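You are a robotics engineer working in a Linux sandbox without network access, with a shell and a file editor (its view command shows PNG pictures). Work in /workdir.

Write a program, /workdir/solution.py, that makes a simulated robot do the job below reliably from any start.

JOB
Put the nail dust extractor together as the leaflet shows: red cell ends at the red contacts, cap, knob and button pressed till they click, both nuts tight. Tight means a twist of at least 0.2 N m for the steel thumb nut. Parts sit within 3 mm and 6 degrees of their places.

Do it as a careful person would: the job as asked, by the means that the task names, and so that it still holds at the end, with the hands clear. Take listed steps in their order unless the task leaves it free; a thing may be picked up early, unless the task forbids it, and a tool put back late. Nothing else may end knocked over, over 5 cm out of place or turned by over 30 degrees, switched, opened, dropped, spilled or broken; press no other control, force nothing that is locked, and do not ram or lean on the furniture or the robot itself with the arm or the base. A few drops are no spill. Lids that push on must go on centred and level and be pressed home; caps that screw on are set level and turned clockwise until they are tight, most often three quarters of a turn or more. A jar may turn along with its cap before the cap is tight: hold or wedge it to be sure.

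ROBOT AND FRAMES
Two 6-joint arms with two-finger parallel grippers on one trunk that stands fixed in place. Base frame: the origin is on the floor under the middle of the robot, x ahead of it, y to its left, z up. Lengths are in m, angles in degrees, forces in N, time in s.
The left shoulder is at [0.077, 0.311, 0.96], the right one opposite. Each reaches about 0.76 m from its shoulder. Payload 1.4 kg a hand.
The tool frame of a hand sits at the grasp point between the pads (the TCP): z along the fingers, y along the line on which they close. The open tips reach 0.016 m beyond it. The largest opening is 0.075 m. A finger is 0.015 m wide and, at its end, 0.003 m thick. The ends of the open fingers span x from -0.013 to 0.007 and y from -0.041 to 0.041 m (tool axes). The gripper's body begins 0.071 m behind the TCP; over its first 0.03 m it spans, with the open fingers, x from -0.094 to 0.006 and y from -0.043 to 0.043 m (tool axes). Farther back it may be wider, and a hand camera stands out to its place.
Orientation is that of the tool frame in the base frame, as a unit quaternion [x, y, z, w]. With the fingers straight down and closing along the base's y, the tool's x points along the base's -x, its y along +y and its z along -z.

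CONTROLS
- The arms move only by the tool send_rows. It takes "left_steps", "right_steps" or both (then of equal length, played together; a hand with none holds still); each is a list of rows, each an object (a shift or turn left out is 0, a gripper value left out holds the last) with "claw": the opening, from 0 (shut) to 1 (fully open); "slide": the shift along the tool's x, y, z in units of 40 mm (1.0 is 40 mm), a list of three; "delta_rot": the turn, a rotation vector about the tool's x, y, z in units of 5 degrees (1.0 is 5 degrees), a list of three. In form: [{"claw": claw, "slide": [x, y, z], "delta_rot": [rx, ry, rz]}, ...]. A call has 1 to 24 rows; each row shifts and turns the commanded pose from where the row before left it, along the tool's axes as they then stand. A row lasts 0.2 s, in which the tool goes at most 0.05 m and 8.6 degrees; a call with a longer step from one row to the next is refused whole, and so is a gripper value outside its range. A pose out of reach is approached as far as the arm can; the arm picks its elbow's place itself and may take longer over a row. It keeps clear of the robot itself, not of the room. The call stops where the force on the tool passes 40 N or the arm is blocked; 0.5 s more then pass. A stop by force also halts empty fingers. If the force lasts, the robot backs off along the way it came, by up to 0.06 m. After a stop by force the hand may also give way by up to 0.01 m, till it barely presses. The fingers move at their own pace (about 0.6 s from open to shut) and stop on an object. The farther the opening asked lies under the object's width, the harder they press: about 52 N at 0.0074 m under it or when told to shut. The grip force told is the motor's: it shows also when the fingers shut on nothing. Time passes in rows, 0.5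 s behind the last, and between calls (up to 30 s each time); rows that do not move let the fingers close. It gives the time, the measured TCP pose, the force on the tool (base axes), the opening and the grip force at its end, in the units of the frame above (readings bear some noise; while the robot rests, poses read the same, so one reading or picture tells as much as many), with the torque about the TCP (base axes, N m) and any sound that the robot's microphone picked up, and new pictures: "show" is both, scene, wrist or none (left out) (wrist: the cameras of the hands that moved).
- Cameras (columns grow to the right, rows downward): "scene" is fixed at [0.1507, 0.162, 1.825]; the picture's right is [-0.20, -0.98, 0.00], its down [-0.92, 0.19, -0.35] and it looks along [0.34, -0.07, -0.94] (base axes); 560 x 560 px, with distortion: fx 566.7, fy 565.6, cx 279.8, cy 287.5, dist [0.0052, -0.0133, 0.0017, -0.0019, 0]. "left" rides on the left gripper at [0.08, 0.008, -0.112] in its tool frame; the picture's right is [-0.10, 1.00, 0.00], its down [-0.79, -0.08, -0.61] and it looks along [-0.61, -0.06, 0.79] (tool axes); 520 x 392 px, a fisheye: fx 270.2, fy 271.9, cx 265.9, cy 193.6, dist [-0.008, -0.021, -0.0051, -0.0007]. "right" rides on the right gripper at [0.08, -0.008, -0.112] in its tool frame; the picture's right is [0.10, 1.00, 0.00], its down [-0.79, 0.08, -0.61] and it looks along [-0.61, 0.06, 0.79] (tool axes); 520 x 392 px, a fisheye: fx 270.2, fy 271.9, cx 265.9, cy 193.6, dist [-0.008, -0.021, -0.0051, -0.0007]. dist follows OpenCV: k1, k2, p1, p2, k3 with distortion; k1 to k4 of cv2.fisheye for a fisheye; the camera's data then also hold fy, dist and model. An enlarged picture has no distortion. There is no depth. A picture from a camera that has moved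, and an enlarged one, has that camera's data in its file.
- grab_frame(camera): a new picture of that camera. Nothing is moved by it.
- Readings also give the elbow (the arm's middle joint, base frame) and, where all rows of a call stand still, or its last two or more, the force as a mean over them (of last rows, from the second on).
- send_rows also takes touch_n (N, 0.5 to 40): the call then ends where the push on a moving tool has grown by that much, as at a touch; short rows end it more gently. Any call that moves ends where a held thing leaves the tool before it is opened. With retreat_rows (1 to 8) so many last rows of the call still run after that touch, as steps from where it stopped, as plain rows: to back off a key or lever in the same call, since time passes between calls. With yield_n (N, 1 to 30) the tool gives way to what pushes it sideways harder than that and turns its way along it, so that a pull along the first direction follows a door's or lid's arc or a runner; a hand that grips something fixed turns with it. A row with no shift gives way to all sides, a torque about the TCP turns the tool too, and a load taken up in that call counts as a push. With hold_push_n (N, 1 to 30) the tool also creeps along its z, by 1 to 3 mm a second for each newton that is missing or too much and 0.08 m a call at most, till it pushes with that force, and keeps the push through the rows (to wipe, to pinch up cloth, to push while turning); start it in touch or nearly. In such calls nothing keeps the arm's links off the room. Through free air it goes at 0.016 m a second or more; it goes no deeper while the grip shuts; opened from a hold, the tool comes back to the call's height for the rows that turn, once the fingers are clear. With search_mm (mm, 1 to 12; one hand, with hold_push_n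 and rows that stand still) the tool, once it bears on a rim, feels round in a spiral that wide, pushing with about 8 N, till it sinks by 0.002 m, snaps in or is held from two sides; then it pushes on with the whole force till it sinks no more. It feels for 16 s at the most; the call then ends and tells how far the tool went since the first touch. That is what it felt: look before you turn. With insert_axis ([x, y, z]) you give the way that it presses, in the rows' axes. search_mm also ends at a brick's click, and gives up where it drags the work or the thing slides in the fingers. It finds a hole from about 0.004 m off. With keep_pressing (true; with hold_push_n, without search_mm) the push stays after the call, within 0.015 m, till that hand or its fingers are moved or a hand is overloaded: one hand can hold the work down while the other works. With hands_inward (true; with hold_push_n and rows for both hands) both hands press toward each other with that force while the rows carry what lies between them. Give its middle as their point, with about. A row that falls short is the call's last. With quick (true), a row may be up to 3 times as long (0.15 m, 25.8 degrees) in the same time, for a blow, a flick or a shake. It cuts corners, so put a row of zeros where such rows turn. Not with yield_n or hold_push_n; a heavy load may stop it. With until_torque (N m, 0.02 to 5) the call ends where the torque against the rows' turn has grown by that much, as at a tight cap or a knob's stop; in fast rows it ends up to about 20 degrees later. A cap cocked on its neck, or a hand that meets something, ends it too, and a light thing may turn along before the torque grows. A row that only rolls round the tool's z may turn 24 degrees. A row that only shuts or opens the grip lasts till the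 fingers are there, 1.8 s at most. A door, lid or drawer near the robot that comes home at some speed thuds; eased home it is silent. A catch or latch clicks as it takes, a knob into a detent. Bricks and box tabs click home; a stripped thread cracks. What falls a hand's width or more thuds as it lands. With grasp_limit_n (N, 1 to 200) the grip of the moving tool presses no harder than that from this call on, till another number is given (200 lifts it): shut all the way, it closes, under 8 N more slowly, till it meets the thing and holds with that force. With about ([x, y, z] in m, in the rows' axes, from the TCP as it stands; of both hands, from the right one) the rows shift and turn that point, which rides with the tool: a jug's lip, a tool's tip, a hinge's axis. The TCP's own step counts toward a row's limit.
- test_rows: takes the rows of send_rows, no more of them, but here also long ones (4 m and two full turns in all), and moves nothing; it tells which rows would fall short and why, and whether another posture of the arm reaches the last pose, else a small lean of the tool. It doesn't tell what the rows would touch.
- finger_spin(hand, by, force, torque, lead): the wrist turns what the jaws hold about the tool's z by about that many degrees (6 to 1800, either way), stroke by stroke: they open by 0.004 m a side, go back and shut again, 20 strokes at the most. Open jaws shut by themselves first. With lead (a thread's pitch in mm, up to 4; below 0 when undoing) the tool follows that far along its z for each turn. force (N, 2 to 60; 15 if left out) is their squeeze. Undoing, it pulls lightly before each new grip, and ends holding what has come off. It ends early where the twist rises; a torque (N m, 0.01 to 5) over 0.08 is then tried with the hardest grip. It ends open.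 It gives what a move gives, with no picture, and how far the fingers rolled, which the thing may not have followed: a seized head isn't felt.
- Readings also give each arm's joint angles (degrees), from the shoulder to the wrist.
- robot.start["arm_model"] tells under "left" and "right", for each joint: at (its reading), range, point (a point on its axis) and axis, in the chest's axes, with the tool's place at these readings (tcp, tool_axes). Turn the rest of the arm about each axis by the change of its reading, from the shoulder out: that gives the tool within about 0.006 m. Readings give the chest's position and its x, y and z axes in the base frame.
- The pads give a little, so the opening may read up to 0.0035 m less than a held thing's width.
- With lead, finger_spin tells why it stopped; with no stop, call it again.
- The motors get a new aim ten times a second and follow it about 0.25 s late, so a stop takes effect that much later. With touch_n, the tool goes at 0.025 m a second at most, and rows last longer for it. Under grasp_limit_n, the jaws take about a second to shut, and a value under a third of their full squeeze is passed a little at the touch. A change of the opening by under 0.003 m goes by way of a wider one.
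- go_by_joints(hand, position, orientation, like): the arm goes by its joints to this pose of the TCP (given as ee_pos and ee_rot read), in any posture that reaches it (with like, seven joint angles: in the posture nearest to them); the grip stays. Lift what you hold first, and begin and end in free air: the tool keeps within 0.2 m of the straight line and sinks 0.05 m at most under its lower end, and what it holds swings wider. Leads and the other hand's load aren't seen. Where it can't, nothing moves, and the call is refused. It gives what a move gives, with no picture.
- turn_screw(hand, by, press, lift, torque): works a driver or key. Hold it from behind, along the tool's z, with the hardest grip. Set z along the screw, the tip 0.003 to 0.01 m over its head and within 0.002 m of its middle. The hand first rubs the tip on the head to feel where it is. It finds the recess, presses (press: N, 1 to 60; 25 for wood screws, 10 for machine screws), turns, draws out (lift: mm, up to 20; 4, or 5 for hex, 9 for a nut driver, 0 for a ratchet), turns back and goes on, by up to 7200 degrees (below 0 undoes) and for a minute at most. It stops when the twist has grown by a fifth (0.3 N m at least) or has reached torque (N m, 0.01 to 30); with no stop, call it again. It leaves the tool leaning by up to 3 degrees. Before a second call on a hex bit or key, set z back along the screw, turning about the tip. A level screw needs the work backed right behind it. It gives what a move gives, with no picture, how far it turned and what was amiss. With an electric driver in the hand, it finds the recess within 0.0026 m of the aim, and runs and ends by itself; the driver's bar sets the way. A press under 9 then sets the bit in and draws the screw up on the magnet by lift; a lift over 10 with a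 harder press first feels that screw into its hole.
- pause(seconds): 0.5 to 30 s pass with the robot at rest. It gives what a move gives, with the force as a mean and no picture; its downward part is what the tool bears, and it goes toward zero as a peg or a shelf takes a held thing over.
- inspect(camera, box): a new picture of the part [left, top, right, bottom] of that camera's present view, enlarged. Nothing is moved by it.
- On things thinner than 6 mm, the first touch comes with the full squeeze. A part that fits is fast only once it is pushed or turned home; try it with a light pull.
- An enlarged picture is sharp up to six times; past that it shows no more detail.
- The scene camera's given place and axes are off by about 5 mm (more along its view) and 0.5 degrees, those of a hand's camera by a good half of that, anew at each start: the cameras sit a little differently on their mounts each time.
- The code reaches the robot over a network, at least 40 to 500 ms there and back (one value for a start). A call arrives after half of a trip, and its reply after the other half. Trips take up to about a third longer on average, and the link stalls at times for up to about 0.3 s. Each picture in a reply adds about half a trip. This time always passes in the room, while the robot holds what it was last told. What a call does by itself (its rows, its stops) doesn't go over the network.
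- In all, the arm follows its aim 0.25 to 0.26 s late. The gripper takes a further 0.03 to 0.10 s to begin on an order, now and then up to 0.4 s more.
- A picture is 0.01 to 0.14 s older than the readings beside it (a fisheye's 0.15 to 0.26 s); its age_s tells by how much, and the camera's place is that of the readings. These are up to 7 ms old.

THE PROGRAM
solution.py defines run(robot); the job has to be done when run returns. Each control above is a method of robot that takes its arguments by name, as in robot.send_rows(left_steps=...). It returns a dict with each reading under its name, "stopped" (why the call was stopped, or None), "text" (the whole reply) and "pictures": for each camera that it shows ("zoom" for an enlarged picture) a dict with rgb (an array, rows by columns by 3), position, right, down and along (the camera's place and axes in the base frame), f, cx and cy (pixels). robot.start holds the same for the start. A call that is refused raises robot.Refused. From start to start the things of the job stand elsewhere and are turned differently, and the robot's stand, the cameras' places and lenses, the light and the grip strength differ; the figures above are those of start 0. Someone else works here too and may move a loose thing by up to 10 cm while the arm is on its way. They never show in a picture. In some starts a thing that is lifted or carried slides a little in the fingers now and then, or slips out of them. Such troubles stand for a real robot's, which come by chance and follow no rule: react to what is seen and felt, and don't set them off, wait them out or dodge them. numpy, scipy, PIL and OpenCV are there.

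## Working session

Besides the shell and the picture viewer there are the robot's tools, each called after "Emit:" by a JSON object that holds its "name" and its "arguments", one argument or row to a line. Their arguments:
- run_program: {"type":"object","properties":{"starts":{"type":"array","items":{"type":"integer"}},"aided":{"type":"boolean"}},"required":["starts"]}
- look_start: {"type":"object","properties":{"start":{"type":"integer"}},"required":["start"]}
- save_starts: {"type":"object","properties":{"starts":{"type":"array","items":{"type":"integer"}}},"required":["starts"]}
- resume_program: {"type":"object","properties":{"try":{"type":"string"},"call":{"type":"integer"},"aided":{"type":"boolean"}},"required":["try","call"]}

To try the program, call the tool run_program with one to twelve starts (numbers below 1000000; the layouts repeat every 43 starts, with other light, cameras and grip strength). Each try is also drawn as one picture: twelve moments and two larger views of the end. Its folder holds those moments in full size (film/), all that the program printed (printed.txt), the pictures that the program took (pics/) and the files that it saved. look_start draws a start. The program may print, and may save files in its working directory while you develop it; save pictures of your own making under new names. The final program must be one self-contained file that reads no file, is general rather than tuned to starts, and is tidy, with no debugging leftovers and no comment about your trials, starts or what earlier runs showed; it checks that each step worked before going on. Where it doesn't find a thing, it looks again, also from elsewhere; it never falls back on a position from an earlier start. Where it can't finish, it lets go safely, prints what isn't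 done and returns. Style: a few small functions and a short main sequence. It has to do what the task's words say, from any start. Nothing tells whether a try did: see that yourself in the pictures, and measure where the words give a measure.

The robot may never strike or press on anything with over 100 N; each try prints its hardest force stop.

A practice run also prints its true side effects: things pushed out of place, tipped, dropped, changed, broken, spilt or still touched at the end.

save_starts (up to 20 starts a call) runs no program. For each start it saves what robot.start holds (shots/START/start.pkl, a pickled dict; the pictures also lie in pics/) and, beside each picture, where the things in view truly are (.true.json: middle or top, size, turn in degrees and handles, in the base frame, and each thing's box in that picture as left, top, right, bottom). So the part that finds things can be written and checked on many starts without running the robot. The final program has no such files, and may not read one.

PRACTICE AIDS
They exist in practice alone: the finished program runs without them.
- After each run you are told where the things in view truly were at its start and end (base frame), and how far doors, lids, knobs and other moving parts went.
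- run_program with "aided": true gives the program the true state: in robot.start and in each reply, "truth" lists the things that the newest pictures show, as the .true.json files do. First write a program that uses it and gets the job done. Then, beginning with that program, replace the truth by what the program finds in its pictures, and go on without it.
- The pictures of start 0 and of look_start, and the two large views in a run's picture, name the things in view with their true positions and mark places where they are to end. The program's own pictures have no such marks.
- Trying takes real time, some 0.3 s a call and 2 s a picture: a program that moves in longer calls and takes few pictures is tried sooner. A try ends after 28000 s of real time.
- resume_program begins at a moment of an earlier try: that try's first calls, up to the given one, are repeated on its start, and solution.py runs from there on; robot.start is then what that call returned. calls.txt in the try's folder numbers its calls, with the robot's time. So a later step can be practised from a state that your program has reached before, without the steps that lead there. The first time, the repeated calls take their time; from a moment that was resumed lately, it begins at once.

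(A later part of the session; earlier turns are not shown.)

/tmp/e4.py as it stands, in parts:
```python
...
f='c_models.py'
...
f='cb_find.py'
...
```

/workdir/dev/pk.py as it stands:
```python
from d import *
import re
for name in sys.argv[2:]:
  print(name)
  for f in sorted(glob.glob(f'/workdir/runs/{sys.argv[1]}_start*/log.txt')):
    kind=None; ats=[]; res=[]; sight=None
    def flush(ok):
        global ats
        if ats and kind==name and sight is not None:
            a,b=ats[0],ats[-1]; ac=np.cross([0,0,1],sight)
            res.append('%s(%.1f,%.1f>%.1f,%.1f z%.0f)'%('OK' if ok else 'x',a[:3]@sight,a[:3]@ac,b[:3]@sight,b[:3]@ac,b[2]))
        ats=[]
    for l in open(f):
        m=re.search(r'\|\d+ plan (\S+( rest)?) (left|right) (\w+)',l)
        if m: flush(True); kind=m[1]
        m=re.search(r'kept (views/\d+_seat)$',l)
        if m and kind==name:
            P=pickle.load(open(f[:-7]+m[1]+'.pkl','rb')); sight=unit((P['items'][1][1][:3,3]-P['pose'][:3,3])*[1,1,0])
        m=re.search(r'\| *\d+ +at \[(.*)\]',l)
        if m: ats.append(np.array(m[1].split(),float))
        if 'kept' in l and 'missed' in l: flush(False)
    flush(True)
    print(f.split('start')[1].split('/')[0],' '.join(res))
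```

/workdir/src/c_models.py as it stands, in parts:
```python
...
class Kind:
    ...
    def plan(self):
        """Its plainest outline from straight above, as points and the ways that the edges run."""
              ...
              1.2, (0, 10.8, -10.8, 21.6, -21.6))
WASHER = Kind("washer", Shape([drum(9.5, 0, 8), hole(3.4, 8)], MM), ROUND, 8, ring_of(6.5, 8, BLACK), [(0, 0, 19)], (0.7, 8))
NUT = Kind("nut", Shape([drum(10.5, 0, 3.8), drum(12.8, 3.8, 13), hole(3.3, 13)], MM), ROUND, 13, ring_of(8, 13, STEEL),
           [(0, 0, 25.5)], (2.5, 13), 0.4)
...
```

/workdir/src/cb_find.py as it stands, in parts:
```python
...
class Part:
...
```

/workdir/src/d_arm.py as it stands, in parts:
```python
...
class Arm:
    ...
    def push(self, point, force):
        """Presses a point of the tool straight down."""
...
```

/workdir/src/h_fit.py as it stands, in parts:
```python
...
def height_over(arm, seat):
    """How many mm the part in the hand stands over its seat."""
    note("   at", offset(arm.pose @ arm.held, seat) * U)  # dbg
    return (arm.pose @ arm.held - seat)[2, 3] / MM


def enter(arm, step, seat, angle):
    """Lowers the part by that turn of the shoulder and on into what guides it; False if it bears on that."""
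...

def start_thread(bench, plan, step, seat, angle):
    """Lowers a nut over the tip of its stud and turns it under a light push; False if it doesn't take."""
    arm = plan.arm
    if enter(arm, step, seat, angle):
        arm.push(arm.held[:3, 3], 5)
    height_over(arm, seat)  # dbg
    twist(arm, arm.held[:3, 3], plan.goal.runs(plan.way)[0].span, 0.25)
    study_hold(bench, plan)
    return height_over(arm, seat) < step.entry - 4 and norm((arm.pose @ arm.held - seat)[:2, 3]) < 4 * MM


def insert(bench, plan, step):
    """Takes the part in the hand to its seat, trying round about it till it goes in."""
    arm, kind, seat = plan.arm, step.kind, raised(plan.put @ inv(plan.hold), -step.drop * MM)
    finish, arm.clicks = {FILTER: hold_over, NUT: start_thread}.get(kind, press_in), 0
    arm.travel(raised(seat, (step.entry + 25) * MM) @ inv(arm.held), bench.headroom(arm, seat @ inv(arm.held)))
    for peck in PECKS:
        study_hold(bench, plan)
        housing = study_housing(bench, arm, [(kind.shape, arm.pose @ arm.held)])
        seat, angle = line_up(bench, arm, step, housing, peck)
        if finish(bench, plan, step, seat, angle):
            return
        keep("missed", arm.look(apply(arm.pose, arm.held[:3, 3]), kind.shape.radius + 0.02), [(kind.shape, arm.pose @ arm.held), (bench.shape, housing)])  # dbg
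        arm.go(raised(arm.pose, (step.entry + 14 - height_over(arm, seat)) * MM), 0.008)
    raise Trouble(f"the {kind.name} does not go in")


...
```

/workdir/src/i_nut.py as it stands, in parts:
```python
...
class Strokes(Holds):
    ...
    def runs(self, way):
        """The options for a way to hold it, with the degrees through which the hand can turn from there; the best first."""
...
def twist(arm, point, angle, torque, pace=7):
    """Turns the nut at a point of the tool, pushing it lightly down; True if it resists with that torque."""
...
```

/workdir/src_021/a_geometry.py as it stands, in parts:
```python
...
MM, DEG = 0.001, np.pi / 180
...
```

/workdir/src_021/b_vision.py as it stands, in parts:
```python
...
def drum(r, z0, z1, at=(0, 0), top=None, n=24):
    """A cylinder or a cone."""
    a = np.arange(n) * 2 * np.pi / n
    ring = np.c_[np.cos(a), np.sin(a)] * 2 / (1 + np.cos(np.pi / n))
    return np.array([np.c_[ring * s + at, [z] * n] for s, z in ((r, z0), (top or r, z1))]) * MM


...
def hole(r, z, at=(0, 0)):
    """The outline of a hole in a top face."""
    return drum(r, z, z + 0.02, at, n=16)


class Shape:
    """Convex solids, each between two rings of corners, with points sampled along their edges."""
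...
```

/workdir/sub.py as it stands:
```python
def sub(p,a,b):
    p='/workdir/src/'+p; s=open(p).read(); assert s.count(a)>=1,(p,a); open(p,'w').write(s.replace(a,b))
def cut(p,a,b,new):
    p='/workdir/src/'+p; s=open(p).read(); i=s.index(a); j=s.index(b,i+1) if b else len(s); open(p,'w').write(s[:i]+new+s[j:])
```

```bash
cd /workdir; cat > /tmp/e.py <<'E'
from sub import sub, cut
sub('c_models.py','Shape([drum(9.5, 0, 8), hole(3.4, 8)], MM)','Shape([drum(9.38, 0, 8), hole(3.4, 8)], MM)')
sub('c_models.py','Shape([drum(10.5, 0, 3.8), drum(12.8, 3.8, 13), hole(3.3, 13)], MM)','Shape([drum(7, 0, 4), drum(12.62, 4, 13), hole(3.3, 13)], MM)')
cut('h_fit.py','def start_thread','def insert','''def start_thread(bench, plan, step, seat, angle):
    """Lowers a nut over the tip of its stud and gives it a first turn; False if it bears on the stud."""
    arm, point = plan.arm, plan.arm.held[:3, 3]
    if not enter(arm, step, seat, angle):
        return False
    arm.push(point, 5)
    height_over(arm, seat)  # dbg
    twist(arm, point, min(plan.goal.runs(plan.way)[0].span, 90), 0.25)
    return True


''')
E
PYTHONPATH=. python /tmp/e.py; python build.py; cat src/e_bench.py src/cb_find.py
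```

```text
2081 lines
# ---------------------------------------------------------------- the bench

FLIP = spot(90, yaw=180)  # the fan box looks the same when the housing is turned about it
PARKS = [(0.27, 0.36, 0.99), (0.2, 0.52, 1.0), (0.3, 0.2, 1.0)]


class Bench:
    """The arms, and what is known of the things in front of them."""

    def __init__(self, robot):
        self.robot, self.calibration = robot, Calibration()
        self.arms = {side: Arm(robot, side, self.calibration) for side in SIGN}
        self.loose, self.placed, self.shape, self.surroundings, self.surveys = [], {}, HOUSING, [], 0
        self.mat = self.home = np.eye(4)  # home: where the housing stood at first
        self.mishaps = []  # the tool poses that have not worked in this step, each with a cost

    @property
    def housing(self):
        return self.calibration.housing

    def level(self, points, margin=0):
        """The height of the mat or of the table under each point."""
        return MAT_TOP - MAT_THICKNESS * np.any(np.abs(apply(inv(self.mat), points)[:, :2]) > MAT_HALF + margin, axis=1)

    def height(self, points, margin=0):
        return (points[:, 2] - self.level(points, margin)).min()

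    def tipped(self, shape, pose):
        """The poses in which a small part may lean on the mat's edge."""
        place = apply(inv(self.mat), pose[:3, 3])[:2]
        beyond = np.abs(place) - MAT_HALF
        axis = np.cross([0, 0, 1], self.mat[:3, beyond.argmax()]) * np.sign(place[beyond.argmax()])
        middle = spot(z=shape.height / MM / 2)
        for tilt in (16, 32) if abs(beyond.max()) < shape.radius + 6 * MM and shape.radius < 0.03 else ():
            T = frame((pose @ middle)[:3, 3], rot(*axis * tilt * DEG) @ rot(z=yaw_of(pose))) @ inv(middle)
            yield raised(T, MAT_TOP - MAT_THICKNESS - apply(T, shape.points)[:, 2].min())

    def distrust(self, poses):
        """A cost for each tool pose that is like one which has not worked."""
        return sum(cost * (norm(poses[:, :3, 3] - T[:3, 3], axis=1) < 0.02) * (norm(poses[:, :3, :3] - T[:3, :3], axis=(1, 2)) < 0.4)
                   for T, cost in self.mishaps)

    @property
    def assembly(self):
        return self.shape, self.housing

    def obstacles(self, but=None):
        things = [self.assembly] * (but is None or but.kind.shape is not self.shape)
        things += [(part.kind.shape, part.pose) for part in self.loose if part is not but]
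        return things + [(shape, self.mat) for shape in self.surroundings]

    def set_placed(self, placed):
        """Notes the steps that are done, each with its part's pose in the housing."""
        self.placed = placed
        self.shape = Shape(HOUSING.solids + [solid for step, T in placed.items() for solid in set_at(step.kind.shape, T)])
        self.shape.tag = ('solids', self.shape.solids)  # dbg

    def headroom(self, arm, goal):
        """The height at which the hand clears all that lies on its way to a goal."""
        return TRAVEL_HEIGHT if norm((goal - arm.pose)[:2, 3]) > 0.03 or norm(offset(goal, arm.pose)[3:]) > 20 * DEG else 0

    def make_room(self, worker):
        """Parks all but one arm."""
        for arm in self.arms.values():
            if arm is not worker and norm((arm.pose - park_pose(arm))[:3, 3]) > 0.04:
                arm.travel(park_pose(arm))


def park_pose(arm, place=PARKS[0]):
    return hand_pose(np.array(place) * [1, SIGN[arm.side], 1], 15 * SIGN[arm.side])


def spot_housing(bench):
    """Finds the housing roughly in the scene camera, moving the arms if they hide it."""
    middle, fits = np.array([0.46, 0.02, MAT_TOP]), []
    for place in PARKS:
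        for arm in bench.arms.values():
            arm.jump(park_pose(arm, place if arm.side == "left" else PARKS[0]))
        size = bench.robot.start["pictures"]["scene"]["rgb"].shape
        picture = bench.robot.inspect(camera="scene", box=[0, 0, size[1], size[0]])["pictures"]["zoom"]
        view = View(picture, camera_pose(picture))
        found = search(HOUSING, [frame(middle) @ spot(yaw=yaw) for yaw in range(0, 360, 5)],
                       Chart(view, raised(frame(middle), 0.04), 0.42, 3 * MM))
        fits += [fit(HOUSING, T, [view], spread([20, 20, 10], [0.7, 0.7, 5]), (3, 2, 1.2)) for _, T in found[:4]]
        best = max(fits, key=lambda f: f.support)
        fits.append(fit(HOUSING, best.pose @ FLIP, [view], spread([20, 20, 10], [0.7, 0.7, 5]), (3, 2, 1.2)))
        best = max(fits, key=lambda f: f.support)
        note("scene", best.support, best.pose[:3, 3] * 1e3, yaw_of(best.pose) / DEG); keep("scene", view, [(HOUSING, best.pose)])  # dbg
        if best.support > 0.43:
            break
    bench.calibration.housing = frame((*best.pose[:2, 3], MAT_TOP), rot(z=yaw_of(best.pose)))
    bench.calibration.loosen(15, 1.5)
    return view, best.pose


def spot_mat(view, housing):
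    """Finds the green mat under the housing."""
    middle, grid = frame(housing[:3, 3]), np.array(list(product(range(-140, 141, 10), range(-380, 381, 10), [0]))) * MM
    found = search(MAT, [middle @ spot(yaw=yaw) for yaw in range(-2, 3)], Chart(view, middle, 0.56, 4 * MM), 8)
    _, T = max(found, key=lambda pair: pair[0] + np.mean(view.tones(apply(pair[1], grid)) @ [-1, 1, 0] > 0.12))
    seen = fit(MAT, T, [view], spread([10, 10, 0.5], [0.3, 0.3, 1]), (3, 2, 1.2))
    note("mat", seen.support, seen.pose[:3, 3] * 1e3, yaw_of(seen.pose) / DEG); keep("mat", view, [(MAT, seen.pose)])  # dbg
    return seen.pose


def spot_surroundings(view, mat):
    """The wall, and the leaflet at that place along the mat where the picture shows the most print."""
    across = np.arange(-400, 401, 4)
    points = apply(mat, np.array([[[200 + 0.6 * z, y, z] for y in across] for z in range(20, 220, 4)]) * MM)
    ink = np.abs(cv2.Laplacian(np.log(sample(view.smooth, view.project(points))).mean(2), -1)) > 0.04
    ink = np.where(view.covers(points), ink, ink.mean()).mean(0)
    y = across[52 + np.convolve(ink, np.ones(105), "valid").argmax()]
    return [Shape([solid], 40 * MM) for solid in (LEAFLET + [0, y * MM, 0], WALL)]


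def viewpoint(arm, centre, distance, yaw=0, tilt=-15, default=None):
    """A pose from which the camera sees a place past the fingertips, as steeply as the arm allows."""
    way = centre - BASE[arm.side]
    for ahead, lean, nearer, share in product((0, 0.025, 0.05, 0.08), range(tilt, 50, 5), (0, 0.04), (1, 0.5, 0)):
        T = hand_pose(centre + [ahead, 0, 0], share * np.arctan2(way[1], way[0]) / DEG + yaw, lean)
        T = T @ frame((distance - nearer) * np.array([np.sin(18 * DEG), 0, -np.cos(18 * DEG)]) - arm.mount[:3, 3])
        if arm.joints(T)[1] > 6 * DEG and T[0, 3] > 0.24 and (T @ arm.mount)[0, 3] > 0.16 and T[2, 3] > 0.89:
            return T
    return default


def sight_housing(bench, arm, view):
    """Fits the housing in a picture and learns from it; gives its pose as this hand finds it here, or None."""
    before, calibration = arm.pose, bench.calibration
    _, cov = calibration.expect(arm.side, arm.q)
    if np.sqrt(np.trace(cov[:3, :3])) > 4 * MM:
        seen, flipped = (refit(bench.shape, T, view, apply(T, np.array([0, 0, 0.03])), 0.16, 0.11, cov, range(-12, 13, 3))
                         for T in (bench.housing, bench.housing @ FLIP))
        if flipped.support > max(seen.support, 0.4):
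            calibration.housing, seen = bench.housing @ FLIP, flipped
    else:
        seen = fit(bench.shape, bench.housing, [view], cov, (10, 5, 2.5, 1.2))
    note("housing", arm.side, seen.support, offset(seen.pose, bench.housing) * U, "sd", np.sqrt(np.diag(cov)) * U); keep("housing", view, [(bench.shape, seen.pose)], prior=bench.housing, cov=cov, q=arm.q, side=arm.side)  # dbg
    if seen.support < 0.4:
        return None
    calibration.update(arm.side, arm.q, seen)
    return arm.pose @ inv(before) @ seen.pose


def calibrate_mount(arm):
    """Finds where the camera truly sits on the hand, from the outline of the open fingers."""
    tips = np.array([0, 0, 0.005])
    view = arm.look(apply(arm.pose, tips), 0.056)
    view.pose, view.eye, view.blockers = arm.mount, arm.mount[:3, 3], []
    seen = refit(OPEN_FINGERS, np.eye(4), view, tips, 0.06, 0.012, spread(3, 0.1))
    note("mount", arm.side, seen.support, offset(seen.pose, np.eye(4)) * U); keep("fingers", view, [(OPEN_FINGERS, seen.pose)])  # dbg
    return seen


def calibrate(bench, arm):
    """Shows the hand's camera its own fingers and the housing from several postures."""
    arm.set_grip(WIDEST)
    fits = []
    for x, y in ((0.3, 0.3), (0.4, 0.4), (0.36, 0.2), (0.42, 0.3)):
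        arm.travel(hand_pose((x, y * SIGN[arm.side], 0.95), 0, 10))
        fits.append(calibrate_mount(arm))
        if fits[-1].support > 0.62:
            break
    arm.mount = inv(max(fits, key=lambda f: f.support).pose) @ arm.mount
    arm.set_grip(0)
    middle, sightings = bench.housing[:3, 3] + [0, 0, 0.03], 0
    for distance, yaw, tilt in ((0.33, 0, -10), (0.3, -50, 10), (0.25, 0, 25), (0.28, 50, -5), (0.33, 20, 15), (0.26, -20, 0)):
        T = viewpoint(arm, middle, distance, yaw, tilt)
        if T is not None and sightings < 4:
            arm.travel(T)
            sightings += sight_housing(bench, arm, arm.look(middle, 0.16)) is not None
    if sightings < 3:
        raise Trouble(f"the {arm.side} camera does not find the housing")


def survey(bench, arm, tiles):
    """Pictures of the table on this arm's side of the housing, each with the place that it shows."""
    views = []
    bench.make_room(arm)
    arm.set_grip(0)
    for x, y, distance, yaw in ((*tile, 0.37, 0)[:4] for tile in tiles):
        centre = np.array([bench.mat[0, 3] + x, bench.housing[1, 3] + y * SIGN[arm.side], MAT_TOP - 2 * MM])
        T = viewpoint(arm, centre, distance, yaw * SIGN[arm.side])
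        if T is None: note("no viewpoint", centre)  # dbg
        if T is not None:
            arm.travel(T)
            views.append((arm.look(centre, 0.17), centre))
            views[-1][0].blockers.append(bench.assembly)
            keep("survey", views[-1][0], centre=centre, housing=bench.housing)  # dbg
    if not bench.surveys:
        arm.white = np.median([np.log(np.percentile(view.smooth, 90, axis=(0, 1))) for view, _ in views], axis=0)
    for view, _ in views:
        view.white = arm.white
    return views


TILES = [[(-0.14, 0), (-0.12, 0.2), (0.1, 0.2), (0.1, 0.43), (-0.12, 0.43)],
         [(-0.12, 0.1), (0.15, 0.08, 0.32, -50), (0, 0.16), (0.14, 0.32), (0, 0.35), (0, 0.52), (-0.15, 0.32)]]


def take_stock(bench):
    """Finds the parts that are still loose, from other viewpoints each time."""
    views = [view for arm in bench.arms.values() for view in survey(bench, arm, TILES[bench.surveys % 2])]
    bench.loose = [part for part in bench.loose if part.overlaps(*bench.assembly)]
    bench.surveys += 1
    before = bench.mat  # dbg
    bench.mat = fit(MAT, bench.mat, [view for view, _ in views], spread([4, 4, 0.01], [0.001, 0.001, 0.5]), (10, 5, 3)).pose
    note("mat refined", offset(bench.mat, before) * U)  # dbg
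    for kind in KINDS:
        count = sum(step.kind is kind for step in STEPS) - sum(thing.kind is kind for thing in [*bench.placed, *bench.loose])
        found = [guess for view, centre in views for guess in guesses(kind, view, centre, 0.19)] if count else []
        bench.loose += best_parts(bench, kind, found, bench.obstacles(), count, 4 + 4 * count)
    note("stock", [(p.kind.name, (p.place * 1e3).round().tolist(), round(p.score, 2)) for p in bench.loose])  # dbg


def set_up(bench):
    view, housing = spot_housing(bench)
    mat = spot_mat(view, housing)
    bench.surroundings = spot_surroundings(view, mat)
    for arm in bench.arms.values():
        bench.make_room(arm)
        calibrate(bench, arm)
    shift = (bench.housing - housing) @ spot(45)
    bench.mat, bench.home = frame((*(mat + shift)[:2, 3], MAT_TOP), rot(z=yaw_of(mat))), bench.housing
# ---------------------------------------------------------------- finding parts

LIKELY = 0.42  # the score from which a part counts as found


@dataclass(eq=False)
class Part:
    kind: Kind
    pose: np.ndarray
    score: float = 0.0

    @property
    def place(self):
        return self.pose[:3, 3]

    @property
    def askew(self):
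        """Whether a round part leans or lies on its side."""
        return bool(self.kind.symmetry == ROUND and tilt_of(self.pose) > 15 * DEG)

    def overlaps(self, shape, T):
        """Whether its middle lies within the outline of another thing."""
        x, y, _ = apply(inv(T), self.place)
        return cv2.pointPolygonTest(shape.hull, (x / MM, y / MM), True) > -5


def paint_penalty(kind, T, view):
    """Grows with how far the colours in the picture differ from the part's."""
    points, colours = apply(T, np.array([p for p, _ in kind.paint]) * MM), np.array([c for _, c in kind.paint])
    shown = view.covers(points) & ~view.blocked(points)
    tint = colours[:, :3] - colours[:, :3].mean(1, keepdims=True)
    error = view.tones(points) - view.white - colours[:, :3]
    light, paler = error.mean(1, keepdims=True), np.sum(error * unit(tint), 1, keepdims=True)
    deviations = np.c_[light / colours[:, 3:], paler / (0.06 + 0.25 * norm(tint, axis=1, keepdims=True)),
                       (error - light - paler * unit(tint)) / 0.07]
    return 0.12 * max(np.minimum(norm(deviations, axis=1), 5)[shown].mean() - 1.4, 0) if shown.any() else 0.1


def guesses(kind, view, centre, reach):
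    """Rough (score, pose, view) triples for a part of this kind within reach of a place on the table."""
    size, (points, ways), found = kind.shape.radius, kind.plan, []
    chart = Chart(view, frame(centre + [0, 0, kind.face * MM]), reach + size, max(reach / 170, size / 25, 0.7 * MM))
    steps = 1 if kind.symmetry == ROUND else int(2 * np.pi * size / chart.cell / kind.symmetry / 3) + 1
    for yaw in np.arange(steps) * 2 * np.pi / kind.symmetry / steps:
        R = rot(z=yaw)
        for score, shift in chart.matches(apply(chart.plane, points @ R.T), ways @ R.T, 10 // steps + 2):
            found.append((score - paint_penalty(kind, frame(centre + shift, R), view), frame(centre + shift, R), view))
    return found


def levelled(T):
    """A part that seems to lie about level does."""
    return T if tilt_of(T) > 4 * DEG else frame(T[:3, 3], rot(z=yaw_of(T)))


def nearest_turn(kind, T, like):
    """Of the poses in which a part looks the same as at T, the one most like another."""
    R = inv(T) @ like
    if kind is CELL:
        return T @ spot(z=7) @ frame(R=rot(x=np.arctan2(-R[1, 2], R[2, 2]))) @ spot(z=-7)
    if kind.symmetry == ROUND:
        return T @ frame(R=rot(z=yaw_of(R)))
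    return min(T @ kind.turns, key=lambda P: norm(offset(P, like)[3:]))


def border_shown(kind, T, view):
    """How well the picture bears out the part's bright border, from 0 to 1."""
    bright, dark = apply(T, np.reshape(kind.border, (-1, 2, 3)) * MM).transpose(1, 0, 2)
    shown = view.covers(bright) & ~view.blocked(bright) & ~view.blocked(dark)
    return np.clip((view.tones(bright) - view.tones(dark)).mean(1) / 0.2, 0, 1)[shown].mean() if shown.any() else 1


def fit_part(kind, T, view, cov, band, slide):
    """Fits a part whose edges lie within a band of some mm of where they are expected, or that has slid by some."""
    pixels = view.f / norm(T[:3, 3] - view.eye) * MM
    widths = np.maximum(np.array([1, 0.5, 0.22, 0]) * band * pixels, 1.45)
    fits = [fit(kind.shape, T @ spot(x), [view], cov, widths) for x in kind.slides if abs(x) <= slide]
    for seen in fits:
        seen.pose = nearest_turn(kind, seen.pose, T)
        seen.support *= 0.6 + 0.4 * border_shown(kind, seen.pose, view) if kind.border else 1
    return max(fits, key=lambda f: f.support)


def share_shown(kind, T, view):
    points = apply(T, kind.shape.points[::len(kind.shape.points) // 60 + 1])
    return np.mean(view.covers(points) & ~view.blocked(points))


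def on_its_side(shape, T):
    """The poses in which a round part may lie where it seems to stand at T."""
    middle = spot(z=shape.height / MM / 2)
    place = np.r_[(T @ middle)[:2, 3], apply(T, shape.points)[:, 2].min() + shape.radius]
    return [frame(place, rot(z=yaw * DEG) @ rot(y=np.pi / 2)) @ inv(middle) for yaw in range(0, 360, 40)]


def examine(bench, kind, T, view):
    """Fits a part from a rough pose, and scores it by its edges, its colours and how much of it shows."""
    def scored(start):
        seen = fit_part(kind, start, view, spread([5, 5, 2.5], [5, 5, 6]), 3, 40)
        doubt = paint_penalty(kind, seen.pose, view) + 0.6 * max(0.7 - share_shown(kind, seen.pose, view), 0)
        return Part(kind, seen.pose, seen.support - doubt - 0.06 * (kind.symmetry == ROUND and tilt_of(seen.pose) > 55 * DEG))

    parts = [scored(start) for start in [T, *bench.tipped(kind.shape, T)]]
    if kind.symmetry == ROUND and 0.15 < max(part.score for part in parts) < 0.58:
        parts += [scored(start) for start in on_its_side(kind.shape, T)]
    return max(parts, key=lambda part: part.score)


def best_parts(bench, kind, found, taken, count, tries=4):
    """The likeliest parts among rough guesses, apart from each other and from the (shape, pose) pairs taken."""
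    tried, parts, chosen = [], [], []
    for _, T, view in sorted(found, key=lambda guess: -guess[0]):
        fresh = all(other is not view or norm(T[:3, 3] - place) > 0.5 * kind.shape.radius for place, other in tried)
        if len(tried) < tries and fresh and not any(Part(kind, T).overlaps(*thing) for thing in taken):
            tried.append((T[:3, 3], view))
            parts.append(examine(bench, kind, T, view))
    for part in sorted(parts, key=lambda p: -p.score):
        if len(chosen) < count and part.score > LIKELY and not any(part.overlaps(kind.shape, p.pose) for p in chosen):
            chosen.append(part)
    return chosen
```

```bash
cd /workdir; cat src/f_plan.py; cat dev/mock.py dev/q1.py
```

```text
# ---------------------------------------------------------------- planning a grasp

PAD = np.array([[x, 0, z] for z in range(17) for x in range(-7 - (16 - z) // 2, 7)]) * MM


@lru_cache(None)
def hold_pose(kind, grip, tilt):
    """The tool's pose in the part's frame, with the pads' share that bears on the part centred on it."""
    (yaw, shift, _), (low, high) = grip, np.array(kind.band) * MM
    T = hand_pose((0, 0, 0), 0, tilt)
    pad = apply(T, PAD)
    bearing = pad[pad[:, 2] < pad[:, 2].min() + high - low]
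    return spot(yaw=yaw) @ frame((shift * MM - bearing[:, 0].mean(), 0, low - pad[:, 2].min())) @ T


def strain(arm, poses):
    """How awkward each pose and the way down to it are for the arm; infinite if out of reach."""
    total = 0
    for height, margin in (0, 4 * DEG), (0.02, 2 * DEG):
        q, spare = arm.joints(raised(poses, height))
        elbow, wrist, lean, roll = np.abs(q.T[2:]) / DEG
        awkward = [np.maximum(48 - elbow, 0) / 9, np.maximum(wrist - 72, 0) / 12, lean / 45, (lean / 50) ** 2, roll / 110]
        total += np.where(spare > margin, np.sum(np.square(awkward), 0), np.inf) / 2
    return total


def crowding(bench, arm, T, opening):
    """Grows as the hand comes near the robot's body; infinite if it meets that, or its camera the table."""
    gap = min(body_gap(forward(arm.side, arm.joints(raised(T, height))[0]), opening) for height in (0, 0.035, 0.07, 0.1))
    return 3 * max(1 - gap / 0.04, 0) if gap > 10 * MM and bench.height(apply(T, CAMERA.points)) > 6 * MM else np.inf


def clearance(T, opening, obstacles):
    """How near the hand at T comes to any of the obstacles, in mm."""
    hand, gaps = gripper_shape(round(opening)), [1.0]
    for shape, pose in obstacles:
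        if norm(pose[:2, 3] - T[:2, 3]) < shape.radius + 0.2:
            gaps += [shape.gap(apply(inv(pose) @ T, hand.points)), hand.gap(apply(inv(T) @ pose, shape.points)),
                     shape.gap(apply(inv(pose) @ T, CAMERA.points)) - 5 * MM]
    return min(gaps) / MM


def out_of_sight(bench, arm, T, pose):
    """Whether the deck or the housing hides a part at some pose from the hand at T."""
    eye, middle = (T @ arm.mount)[:3, 3], pose[None, :3, 3]
    return DECK.hides(eye, middle, 8 * MM)[0] or HOUSING.hides(*(apply(inv(bench.housing), p) for p in (eye, middle)), -8 * MM)[0]


class Holds:
    """The ways in which the hands can hold a part that is at some pose."""

    def __init__(self, bench, part, pose, seated=False):
        self.bench, self.part, self.kind, self.pose, self.seated = bench, part, part.kind, pose, seated
        self.obstacles = bench.obstacles(part)
        self.bottom = min(bench.height(apply(pose, self.kind.shape.points), -4 * MM), 0) - 0.5 * MM
        self.room = ((16, 3), (10, 2), (5, 0.5)) if seated else ((24, 5), (16, 4), (10, 3), (7, 2))
        self.ways, self.known = {}, {}
        steep = [-90, -75, -60, -45, 60, 75, 90] if part.askew else []
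        for way in product(bench.arms.values(), self.kind.grips, [*range(-30, 50, 5), *steep]):
            poses = pose @ self.kind.turns @ hold_pose(self.kind, *way[1:])
            costs = strain(way[0], poses) + bench.distrust(poses)
            self.ways[way] = [(costs[i], poses[i]) for i in np.argsort(costs) if costs[i] < np.inf]

    @cached_property
    def least(self):
        """The cost of the handiest way."""
        cost = np.inf
        for way in sorted(self.ways, key=self.floor):
            cost = min(cost, self.best(way)[0]) if self.floor(way) + 0.5 < cost else cost
        return cost

    def floor(self, way):
        return self.ways[way][0][0] if self.ways[way] else np.inf

    def options(self, way):
        """For a way to hold it: the costs, tool poses and openings with which the hand fits in."""
        arm, (_, _, width), _ = way
        for cost, T in self.ways[way]:
            cost += crowding(self.bench, arm, T, min(width + 24, WIDEST))
            if cost == np.inf:
                continue
            for rank, (extra, gap) in enumerate(self.room):
                opening = min(width + extra, WIDEST)
                if (self.bench.height(apply(T, gripper_shape(round(opening)).points), 4 * MM) > self.bottom
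                        and clearance(T, opening, self.obstacles) > gap):
                    yield cost + 0.3 * rank ** 2 + 3 * out_of_sight(self.bench, arm, T, self.pose), T, opening
                    break

    def best(self, way):
        if way not in self.known:
            self.known[way] = min(islice(self.options(way), 3), key=lambda option: option[0], default=(np.inf, None, None))
        return self.known[way]


@dataclass
class Plan:
    cost: float
    arm: Arm = None
    part: Part = None
    width: float = 0
    hold: np.ndarray = None  # the tool's pose on the part
    pick: np.ndarray = None  # the tool's pose in the room, and its opening there
    opening: float = 0
    put: np.ndarray = None
    release: float = 0
    action: str = "rest"
    way: tuple = None  # the arm, the grip and the tilt
    goal: Holds = None
    end: np.ndarray = None  # where a shove should leave the part
    grasp: np.ndarray = None  # the tool's pose on the part before the fingers have turned it straight


def plan_move(source, goal):
    """The handiest way to hold a part both where it is and where it is to go."""
    def fixed(way):
        return min(((way[2] - 5) / 22) ** 2, 5) + 0.3 * min(source.kind.grips.index(way[1]), 3)

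    plan = Plan(np.inf)
    for way in sorted(source.ways, key=lambda w: fixed(w) + source.floor(w) + goal.floor(w)):
        if fixed(way) + source.floor(way) + goal.floor(way) >= plan.cost:
            break
        if goal.best(way)[0] < np.inf:
            (a, *pick), (b, *put) = source.best(way), goal.best(way)
            if fixed(way) + a + b < plan.cost:
                plan = Plan(fixed(way) + a + b, way[0], source.part, way[1][2], hold_pose(source.kind, *way[1:]), *pick, *put,
                            "seat" if goal.seated else "rest", way, goal)
    return plan


def room_round(bench, part, T):
    """How far a part at T keeps from the other things and from the table's edge."""
    kind = part.kind
    gaps = [apply(T, kind.shape.points)[:, 0].min() - (bench.mat[0, 3] - 0.21)]
    for shape, pose in bench.obstacles(part):
        if norm(pose[:2, 3] - T[:2, 3]) < shape.radius + kind.shape.radius + 0.03:
            inside = Part(kind, T).overlaps(shape, pose) or pose is not bench.mat and Part(kind, pose).overlaps(kind.shape, T)
            gaps.append(-1 if inside else min(shape.gap(apply(inv(pose) @ T, kind.shape.points[::4])),
                                              kind.shape.gap(apply(inv(T) @ pose, shape.points[::2]))))
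    return min(gaps)


def skew_holds(bench, part):
    """The holds that turn an oblong part a little on the table as the fingers close."""
    kind = part.kind
    pivots = {tuple((turn @ spot(yaw=yaw) @ spot(shift))[:3, 3].round(3)) for turn in kind.turns for yaw, shift, _ in kind.grips}
    for pivot, yaw in product(sorted(pivots) if kind.symmetry < 3 else [], (17, -17)):
        T = part.pose @ frame(pivot) @ spot(yaw=yaw) @ inv(frame(pivot))
        if room_round(bench, part, T) > 2 * MM:
            holds = Holds(bench, part, T)
            holds.obstacles, holds.room = holds.obstacles + [(kind.shape, part.pose)], ((30, 2.5),)
            yield holds


def free_spots(bench, part):
    """Level poses on the table with room for a part, from the middle of the arms' reach outward."""
    kind, taken = part.kind, np.empty((0, 3))
    places = sorted(product(range(240, 600, 20), range(-440, 441, 20)), key=lambda p: np.hypot(p[0] - 380, abs(p[1]) * 0.5 - 60))
    for (x, y), yaw in product(places, range(0, 360 // kind.symmetry, 30)):
        if np.any(norm((taken - [x, y, yaw]) / [50, 50, 1], axis=1) < 1):
            continue
        T = spot(x, y, MAT_TOP / MM, yaw)
        middle, whole = (bench.level(apply(T, drum(r, 0, 1, n=8)[0])) for r in (25, kind.shape.radius / MM + 12))
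        T[2, 3] = middle.min()
        if middle.min() == whole.max() and room_round(bench, part, T) > 12 * MM:
            taken = np.vstack([taken, [x, y, yaw]])
            yield T


def plan_rest(source, goal):
    """A move to a place on the table from which the part can be taken to its goal; one that is askew may be left to tip level."""
    bench, part, best = source.bench, source.part, Plan(np.inf)
    leans = [frame((0, 0, part.kind.shape.radius / 2), rot(z=yaw * DEG) @ rot(y=30 * DEG)) for yaw in range(0, 360, 45)] * part.askew
    for count, T in enumerate(free_spots(bench, part) if source.least + goal.least < np.inf else []):
        middle = Holds(bench, part, T)
        plan = plan_move(source, middle)
        if plan.cost > 10:
            plan = min([plan] + [plan_move(source, Holds(bench, part, T @ lean)) for lean in leans], key=lambda p: p.cost)
        if plan.cost < best.cost:
            plan.cost += plan_move(middle, goal).cost + 2
            best = min(best, plan, key=lambda p: p.cost)
        if best.cost < count / 4 + 5 + 8 * part.askew or count > (30 if part.askew else 250):
            break
    return best


def shoved(part, point, way, distance):
    """The poses through which a part slides when a point of it is pushed along the table."""
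    poses, local, drag = [part.pose], apply(inv(part.pose), point), (0.6 * part.kind.shape.radius) ** 2
    for _ in range(5):
        lever = (apply(poses[-1], local) - poses[-1][:3, 3]) * [1, 1, 0]
        shift = (drag * way + lever * (lever @ way)) / (drag + lever @ lever) * distance / 5
        poses.append(moved(poses[-1], np.r_[shift, np.cross(lever, shift) / drag]))
    return poses


def shove_hand(bench, part, point, way, distance):
    """The handiest plan to push a point of a part with the shut fingers, their tips at the point's height."""
    options, hand, obstacles = [], gripper_shape(0), bench.obstacles(part)
    for arm, yaw, lean in product(bench.arms.values(), range(0, 360, 30), range(-30, 46, 10)):
        R = rot(*unit(np.cross(point - BASE[arm.side], [0, 0, 1])) * lean * DEG) @ hand_pose(point, yaw)[:3, :3]
        T = frame(point - [0, 0, (hand.points @ R[2]).min()], R)
        T[:2, 3] -= R[:2, 2] * 14 * MM
        poses = np.array([frame(way * s) @ T for s in (-0.02, distance)])
        options.append(((strain(arm, poses) + bench.distrust(poses)).sum() + (lean / 25) ** 2, arm, T))
    for cost, arm, T in sorted(options, key=lambda option: option[0])[:40]:
        starts = (frame(-way * back * MM) @ T for back in range(10, 36, 3))
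        start = next((S for S in starts if clearance(S, 0, [(part.kind.shape, part.pose)]) > 4), None)
        if cost < np.inf and start is not None:
            end = frame(way * (distance + 6 * MM)) @ start
            cost += crowding(bench, arm, start, 0) + crowding(bench, arm, end, 0) + norm((start - T)[:3, 3]) / 0.008
            if cost < np.inf and all(clearance(S, 0, obstacles) > 3 for S in (start, (start + end) / 2, end)):
                return Plan(cost, arm, part, 0, inv(part.pose) @ start, start, 0, end, 0, "shove")
    return Plan(np.inf)


def plan_push(bench, part, worth, headings, distance, height, room):
    """Of the pushes along the table that keep so much room round a part, the one that is worth the most."""
    hull, options = part.kind.shape.hull[:, 0] * MM, []
    for heading, share in product(headings, (0, 0.7, -0.7) if part.kind.shape.radius > 0.02 else (0,)):
        R = rot(z=heading * DEG)
        line = np.linspace([-0.13, 0, 0], [0, 0, 0], 131) + [0, share * (hull @ R[:2, 1]).max(), 0]
        entry = next(p for p in line @ R.T if p @ R[:, 0] > -MM or cv2.pointPolygonTest(part.kind.shape.hull, p[:2] / MM, False) >= 0)
        point, way = apply(part.pose, entry), unit(part.pose[:3, :3] @ R[:, 0] * [1, 1, 0])
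        point[2] = bench.level(point + np.outer([-0.02, 0, distance], way)).max() + height
        path = shoved(part, point, way, distance)
        steps = [bench.level(apply(T, np.c_[hull, hull[:, 0] * 0])).max() for T in path]
        if max(steps) == steps[0] and all(room_round(bench, part, T) > room for T in path[1:]):
            options.append((worth(path[-1]), point, way, path[-1]))
    best = Plan(np.inf)
    for cost, point, way, end in sorted(options, key=lambda option: option[0]):
        if cost < best.cost:
            plan = shove_hand(bench, part, point, way, distance)
            plan.cost, plan.end = cost + plan.cost / 3, end
            best = min(best, plan, key=lambda p: p.cost)
    return best


def plan_shove(bench, part):
    """A push that brings a part to where it can be taken, or at least nearer the middle of an arm's reach."""
    def remoteness(T):
        return min(abs(norm((T[:3, 3] - base)[:2]) - 0.38) for base in BASE.values())

    def worth(T):
        return min(Holds(bench, part, T).least, 6 if remoteness(T) < remoteness(part.pose) else np.inf) + 30 * remoteness(T)

    return plan_push(bench, part, worth, range(0, 360, 30), 0.045, 3 * MM, min(room_round(bench, part, part.pose) - MM, 5 * MM))


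def plan_shift(bench, step, parts):
    """A small push to the housing, where that keeps a seat or a part out of reach."""
    def worth(T):
        change = offset(T, bench.home)
        if norm(change[:3]) > 0.04 or norm(change[3:]) > 22 * DEG:
            return np.inf
        trial = copy(bench)
        trial.calibration = copy(bench.calibration)
        trial.calibration.housing = T
        return (8 + Holds(trial, parts[0], raised(T @ step.seat, step.drop * MM), seated=True).least
                + min(Holds(trial, part, part.pose).least for part in parts))

    housing = Part(Kind("housing", bench.shape), bench.housing)
    plan = plan_push(bench, housing, worth, range(0, 360, 90), 0.036, 0.018, 3 * MM)
    return plan if plan.cost < np.inf else plan_push(bench, housing, worth, range(0, 360, 90), 0.036, 0.018, -0.02)


def plan_nudge(bench, part, seat):
    """A push on that side of a filter which has stayed on the rim of its pocket."""
    outward = np.sign((inv(seat) @ bench.housing)[1, 3] * -1)
    sides = [([59, 0], [0, 9]), ([-59, 0], [0, 9]), ([0, 27 * outward], [25, 0])]
    middle, along = (np.array([*v, 0]) * MM for v in max(sides, key=lambda s: apply(part.pose, np.array([*s[0], 0]) * MM)[2]))
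    plans = []
    for share in (0, 1, -1):
        point = np.r_[apply(part.pose, middle + share * along)[:2], seat[2, 3] + 12.5 * MM]
        plans.append(shove_hand(bench, part, point, -seat[:3, :3] @ unit(middle), 10 * MM))
        plans[-1].cost, plans[-1].end, plans[-1].action = plans[-1].cost / 3, seat, "nudge"
    return min(plans, key=lambda p: p.cost)
"""mock.py layout [kinds]: runs the job on ideal kinematics with blind vision, to catch Python errors"""
import os,shutil
from q1 import *
import solution as S
s=int(sys.argv[1]); d=f'/tmp/mock_start{s}'; shutil.rmtree(d,ignore_errors=True); os.makedirs(d); os.chdir(d)
PROF={}
class R:
    class Refused(Exception): pass
    def __init__(me):
        me.start=pickle.load(open(f'/workdir/shots/{s}/start.pkl','rb')); me._n=0; me.t=0; me.width=0; me.tw=0
        me.q={k:read_joints(me.start,k) for k in SIGN}; me.cmd={k:read_pose(me.start,k) for k in SIGN}; me.w={k:75 for k in SIGN}
    def reply(me,stopped=None):
        me._n+=1; me.t+=.8; r=dict(time_s=me.t,stopped=stopped,text='heard: snap'*(me._n%2))
        for k,g in SIGN.items():
            q=me.q[k]/DEG; T=forward(k,me.q[k])
            r.update({k+'_ee_pos':T[:3,3],k+'_ee_rot':Rotation.from_matrix(T[:3,:3]).as_quat(),k+'_joint angles':[-g*q[0],q[1],0,q[2],q[3],90+g*q[4],g*q[5]],k+'_grip_width':me.w[k]*MM,k+'_contact_force':[0,0,0],k+'_moment':[0,0,0],k+'_grasp_force':0})
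        return r
    def send_rows(me,left_steps=None,right_steps=None,**o):
        stop=None; f=sys._getframe(); names=[]
        while f: names.append(f.f_code.co_name); f=f.f_back
        names=[n for n in names if n in ('travel','go','mend','sink','push','rest','set_grip','twist','stroke','hover','make_room','withdraw','press_in','close_in','insert')]
        key='<'.join(names[:2]); PROF[key]=PROF.get(key,np.zeros(2))+[1,.9+.2*len(left_steps or right_steps)]
        for k,rows in (('left',left_steps),('right',right_steps)):
            if rows is not None: assert 1<=len(rows)<=24,len(rows)
            for row in rows or []:
                a,b=np.array(row.get('slide',[0]*3))*.04,np.array(row.get('delta_rot',[0.]*3))*5*DEG; me.t+=.2
                assert norm(a)<=.05 and norm(b)<=8.6*DEG,row
                me.cmd[k]=me.cmd[k]@frame(a,rot(*b)); c=inverse(k,me.cmd[k]); me.q[k]=np.clip(me.q[k],c-lag(c,np.ones(6))*.88,c-lag(c,-np.ones(6))*.88)
                if 'claw' in row: me.w[k]=max(row['claw']*75,me.width if me.cmd[k][2,3]<.885 else 0); me.t+=.6
            if rows and 'until_torque' in o:
                me.tw+=1
                if me.tw%9>6: stop='the torque has grown'; me.cmd[k]=forward(k,me.q[k])
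        return me.reply(stop)
    def go_by_joints(me,hand,position,orientation):
        me.cmd[hand]=frame(position,Rotation.from_quat(orientation).as_matrix()); me.q[hand]=inverse(hand,me.cmd[hand]); return me.reply()
    def inspect(me,camera,box):
        me._n+=1; me.t+=.4; assert box[2]>box[0]>=0
        return dict(pictures=dict(zoom=dict(rgb=np.zeros((8,8,3),np.uint8),f=1000,cx=4,cy=4)))
robot=R()
def set_up(b):
    f=fake(s); b.calibration.housing,b.calibration.errors,b.mat,b.loose=f.calibration.housing,f.calibration.errors,f.mat,f.loose
    b.home=b.housing; b.loose.append(Part(NUT,next(free_spots(b,Part(NUT,np.eye(4))))))
S.set_up=set_up
S.fit=lambda shape,start,*a,**k: Fit(start,.7,spread(.2,.1))
S.refit=lambda shape,start,*a,**k: Fit(start,.7,spread(.2,.1))
S.guesses=lambda *a,**k: []
S.best_parts=lambda kind,found,*a,**k: [Part(kind,f[1],.7) for f in found[:1]]
S.keep=lambda *a,**k: None
g=S.pick_up
def grasp(bench,plan): robot.width=plan.width-1.2; return g(bench,plan)
S.pick_up=grasp; st=S.start_thread; S.start_thread=lambda *a: st(*a) or True
if sys.argv[2:]: S.CFG[s]=sys.argv[2:]
else: S.CFG.pop(s,None)
S.run(robot)
print(s,'sim %.0f s'%robot.t,robot._n,'calls, cpu %.0f'%time.process_time()); os.system("grep -E 'TROUBLE|GIVEN|DONE|no checkpoint' log.txt | head; grep -B4 -E '^[A-Za-z_.]*(Error|Exception)' log.txt")

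if os.environ.get('PROF'): print(*['%s %d/%ds'%(k,*v) for k,v in sorted(PROF.items(),key=lambda x:-x[1][1])],sep=', ')
from tr import *
from lay import layout
from types import SimpleNamespace as NS
def fake(s,seed=0):
    st=pickle.load(open(f'/workdir/shots/{s}/start.pkl','rb')); b=Bench(NS(start=st)); h,P=layout(s)
    b.calibration.housing=spot(h['centre'][0]*1e3,h['centre'][1]*1e3,746,h['yaw']+90)
    pic=st['pictures']['scene']; v=View(pic,camera_pose(pic)); b.mat=spot_mat(v,b.housing); b.mat[:3,:3]=rot(z=yaw_of(b.mat)); b.mat[2,3]=MAT_TOP
    b.home=b.housing; b.surroundings=spot_surroundings(v,b.mat)
    rng=np.random.default_rng(s*100+seed)
    for side in SIGN: b.calibration.errors[side][:6]=rng.normal(0,1.8*DEG,6)
    for t in P:
        if t['name'] in NAMES:
            k=NAMES[t['name']]; c=np.array(t['centre'])*1e3
            T=spot(c[0],c[1],c[2]-t['size'][2]*500,t['yaw']+(0 if k is CELL else 90))
            lv=b.level(apply(T,k.shape.points*[.9,.9,0])); T[2,3]=lv.max()
            b.loose.append(Part(k,T))
    return b
if __name__=='__main__':
  for s in map(int,sys.argv[1:]):
    b=fake(s); out=[]; t0=time.process_time()
    for step in STEPS:
        if not any(p.kind is step.kind for p in b.loose): b.loose.append(Part(step.kind,next(free_spots(b,Part(step.kind,np.eye(4))))))
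        tag=''; t1=time.process_time()
        for k in range(6):
            pl=next_move(b,step)
            if pl.cost==np.inf: tag+=' FAIL'; break
            tag+=' %s%.0f%s%d'%(pl.action[:2],pl.cost,pl.arm.side[0],round(180-tilt_of(pl.pick)/DEG))
            if pl.action!='shove' and norm(offset(nearest_turn(step.kind,pl.part.pose,pl.pick@inv(pl.hold)),pl.pick@inv(pl.hold))[3:])>.1: tag+='K'
            if pl.action=='seat': break
            if pl.part.kind not in KINDS: b.calibration.housing=pl.end; tag+='H'+str((offset(pl.end,b.home)*U)[[0,1,5]].round())
            pl.part.pose=pl.end if pl.action=='shove' else pl.put@inv(pl.hold)
        if k or pl.cost>4 or 'FAIL' in tag: out.append('%s:%s(%.0fs)'%(step.kind.name[:3],tag,time.process_time()-t1))
        b.loose.remove(pl.part or [p for p in b.loose if p.kind is step.kind][0]); b.set_placed({**b.placed,step:step.seat})
    print(s,'%.0fs'%(time.process_time()-t0),' | '.join(out),flush=True)
```

```bash
cd /workdir/dev; export OPENBLAS_NUM_THREADS=1; python - <<'E'
s=open('mock.py').read()
s=s.replace("S.best_parts=lambda kind,found,*a,**k: [Part(kind,f[1],.7) for f in found[:1]]","S.best_parts=lambda *a,**k: []\nS.examine=lambda b,kind,T,v: Part(kind,T,.7)")
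s=s.replace("; st=S.start_thread; S.start_thread=lambda *a: st(*a) or True","")
open('mock.py','w').write(s)
E
(PROF=1 timeout 400 python mock.py 20 > /tmp/m1.txt 2>&1 &  timeout 400 python mock.py 17 > /tmp/m2.txt 2>&1; wait); cat /tmp/m1.txt /tmp/m2.txt
```

```text
717|56 DONE
20 sim 1276 s 718 calls, cpu 56
travel<close_in 45/156s, travel<insert 28/121s, set_grip 79/86s, travel<make_room 21/85s, go<hover 35/81s, sink 32/78s, go<withdraw 21/63s, stroke 16/60s, twist<stroke 15/58s, push<press_in 28/53s, rest<sink 48/52s, go 20/50s, mend<insert 14/43s, sink<press_in 12/36s, travel 5/22s, press_in<insert 12/21s, set_grip<close_in 18/19s, rest<press_in 12/13s, rest<twist 11/12s, sink<insert 4/10s, set_grip<stroke 9/9s,  5/9s, twist<insert 2/7s, push<insert 4/7s, rest 1/1s
723|61 DONE
17 sim 1272 s 724 calls, cpu 61
```

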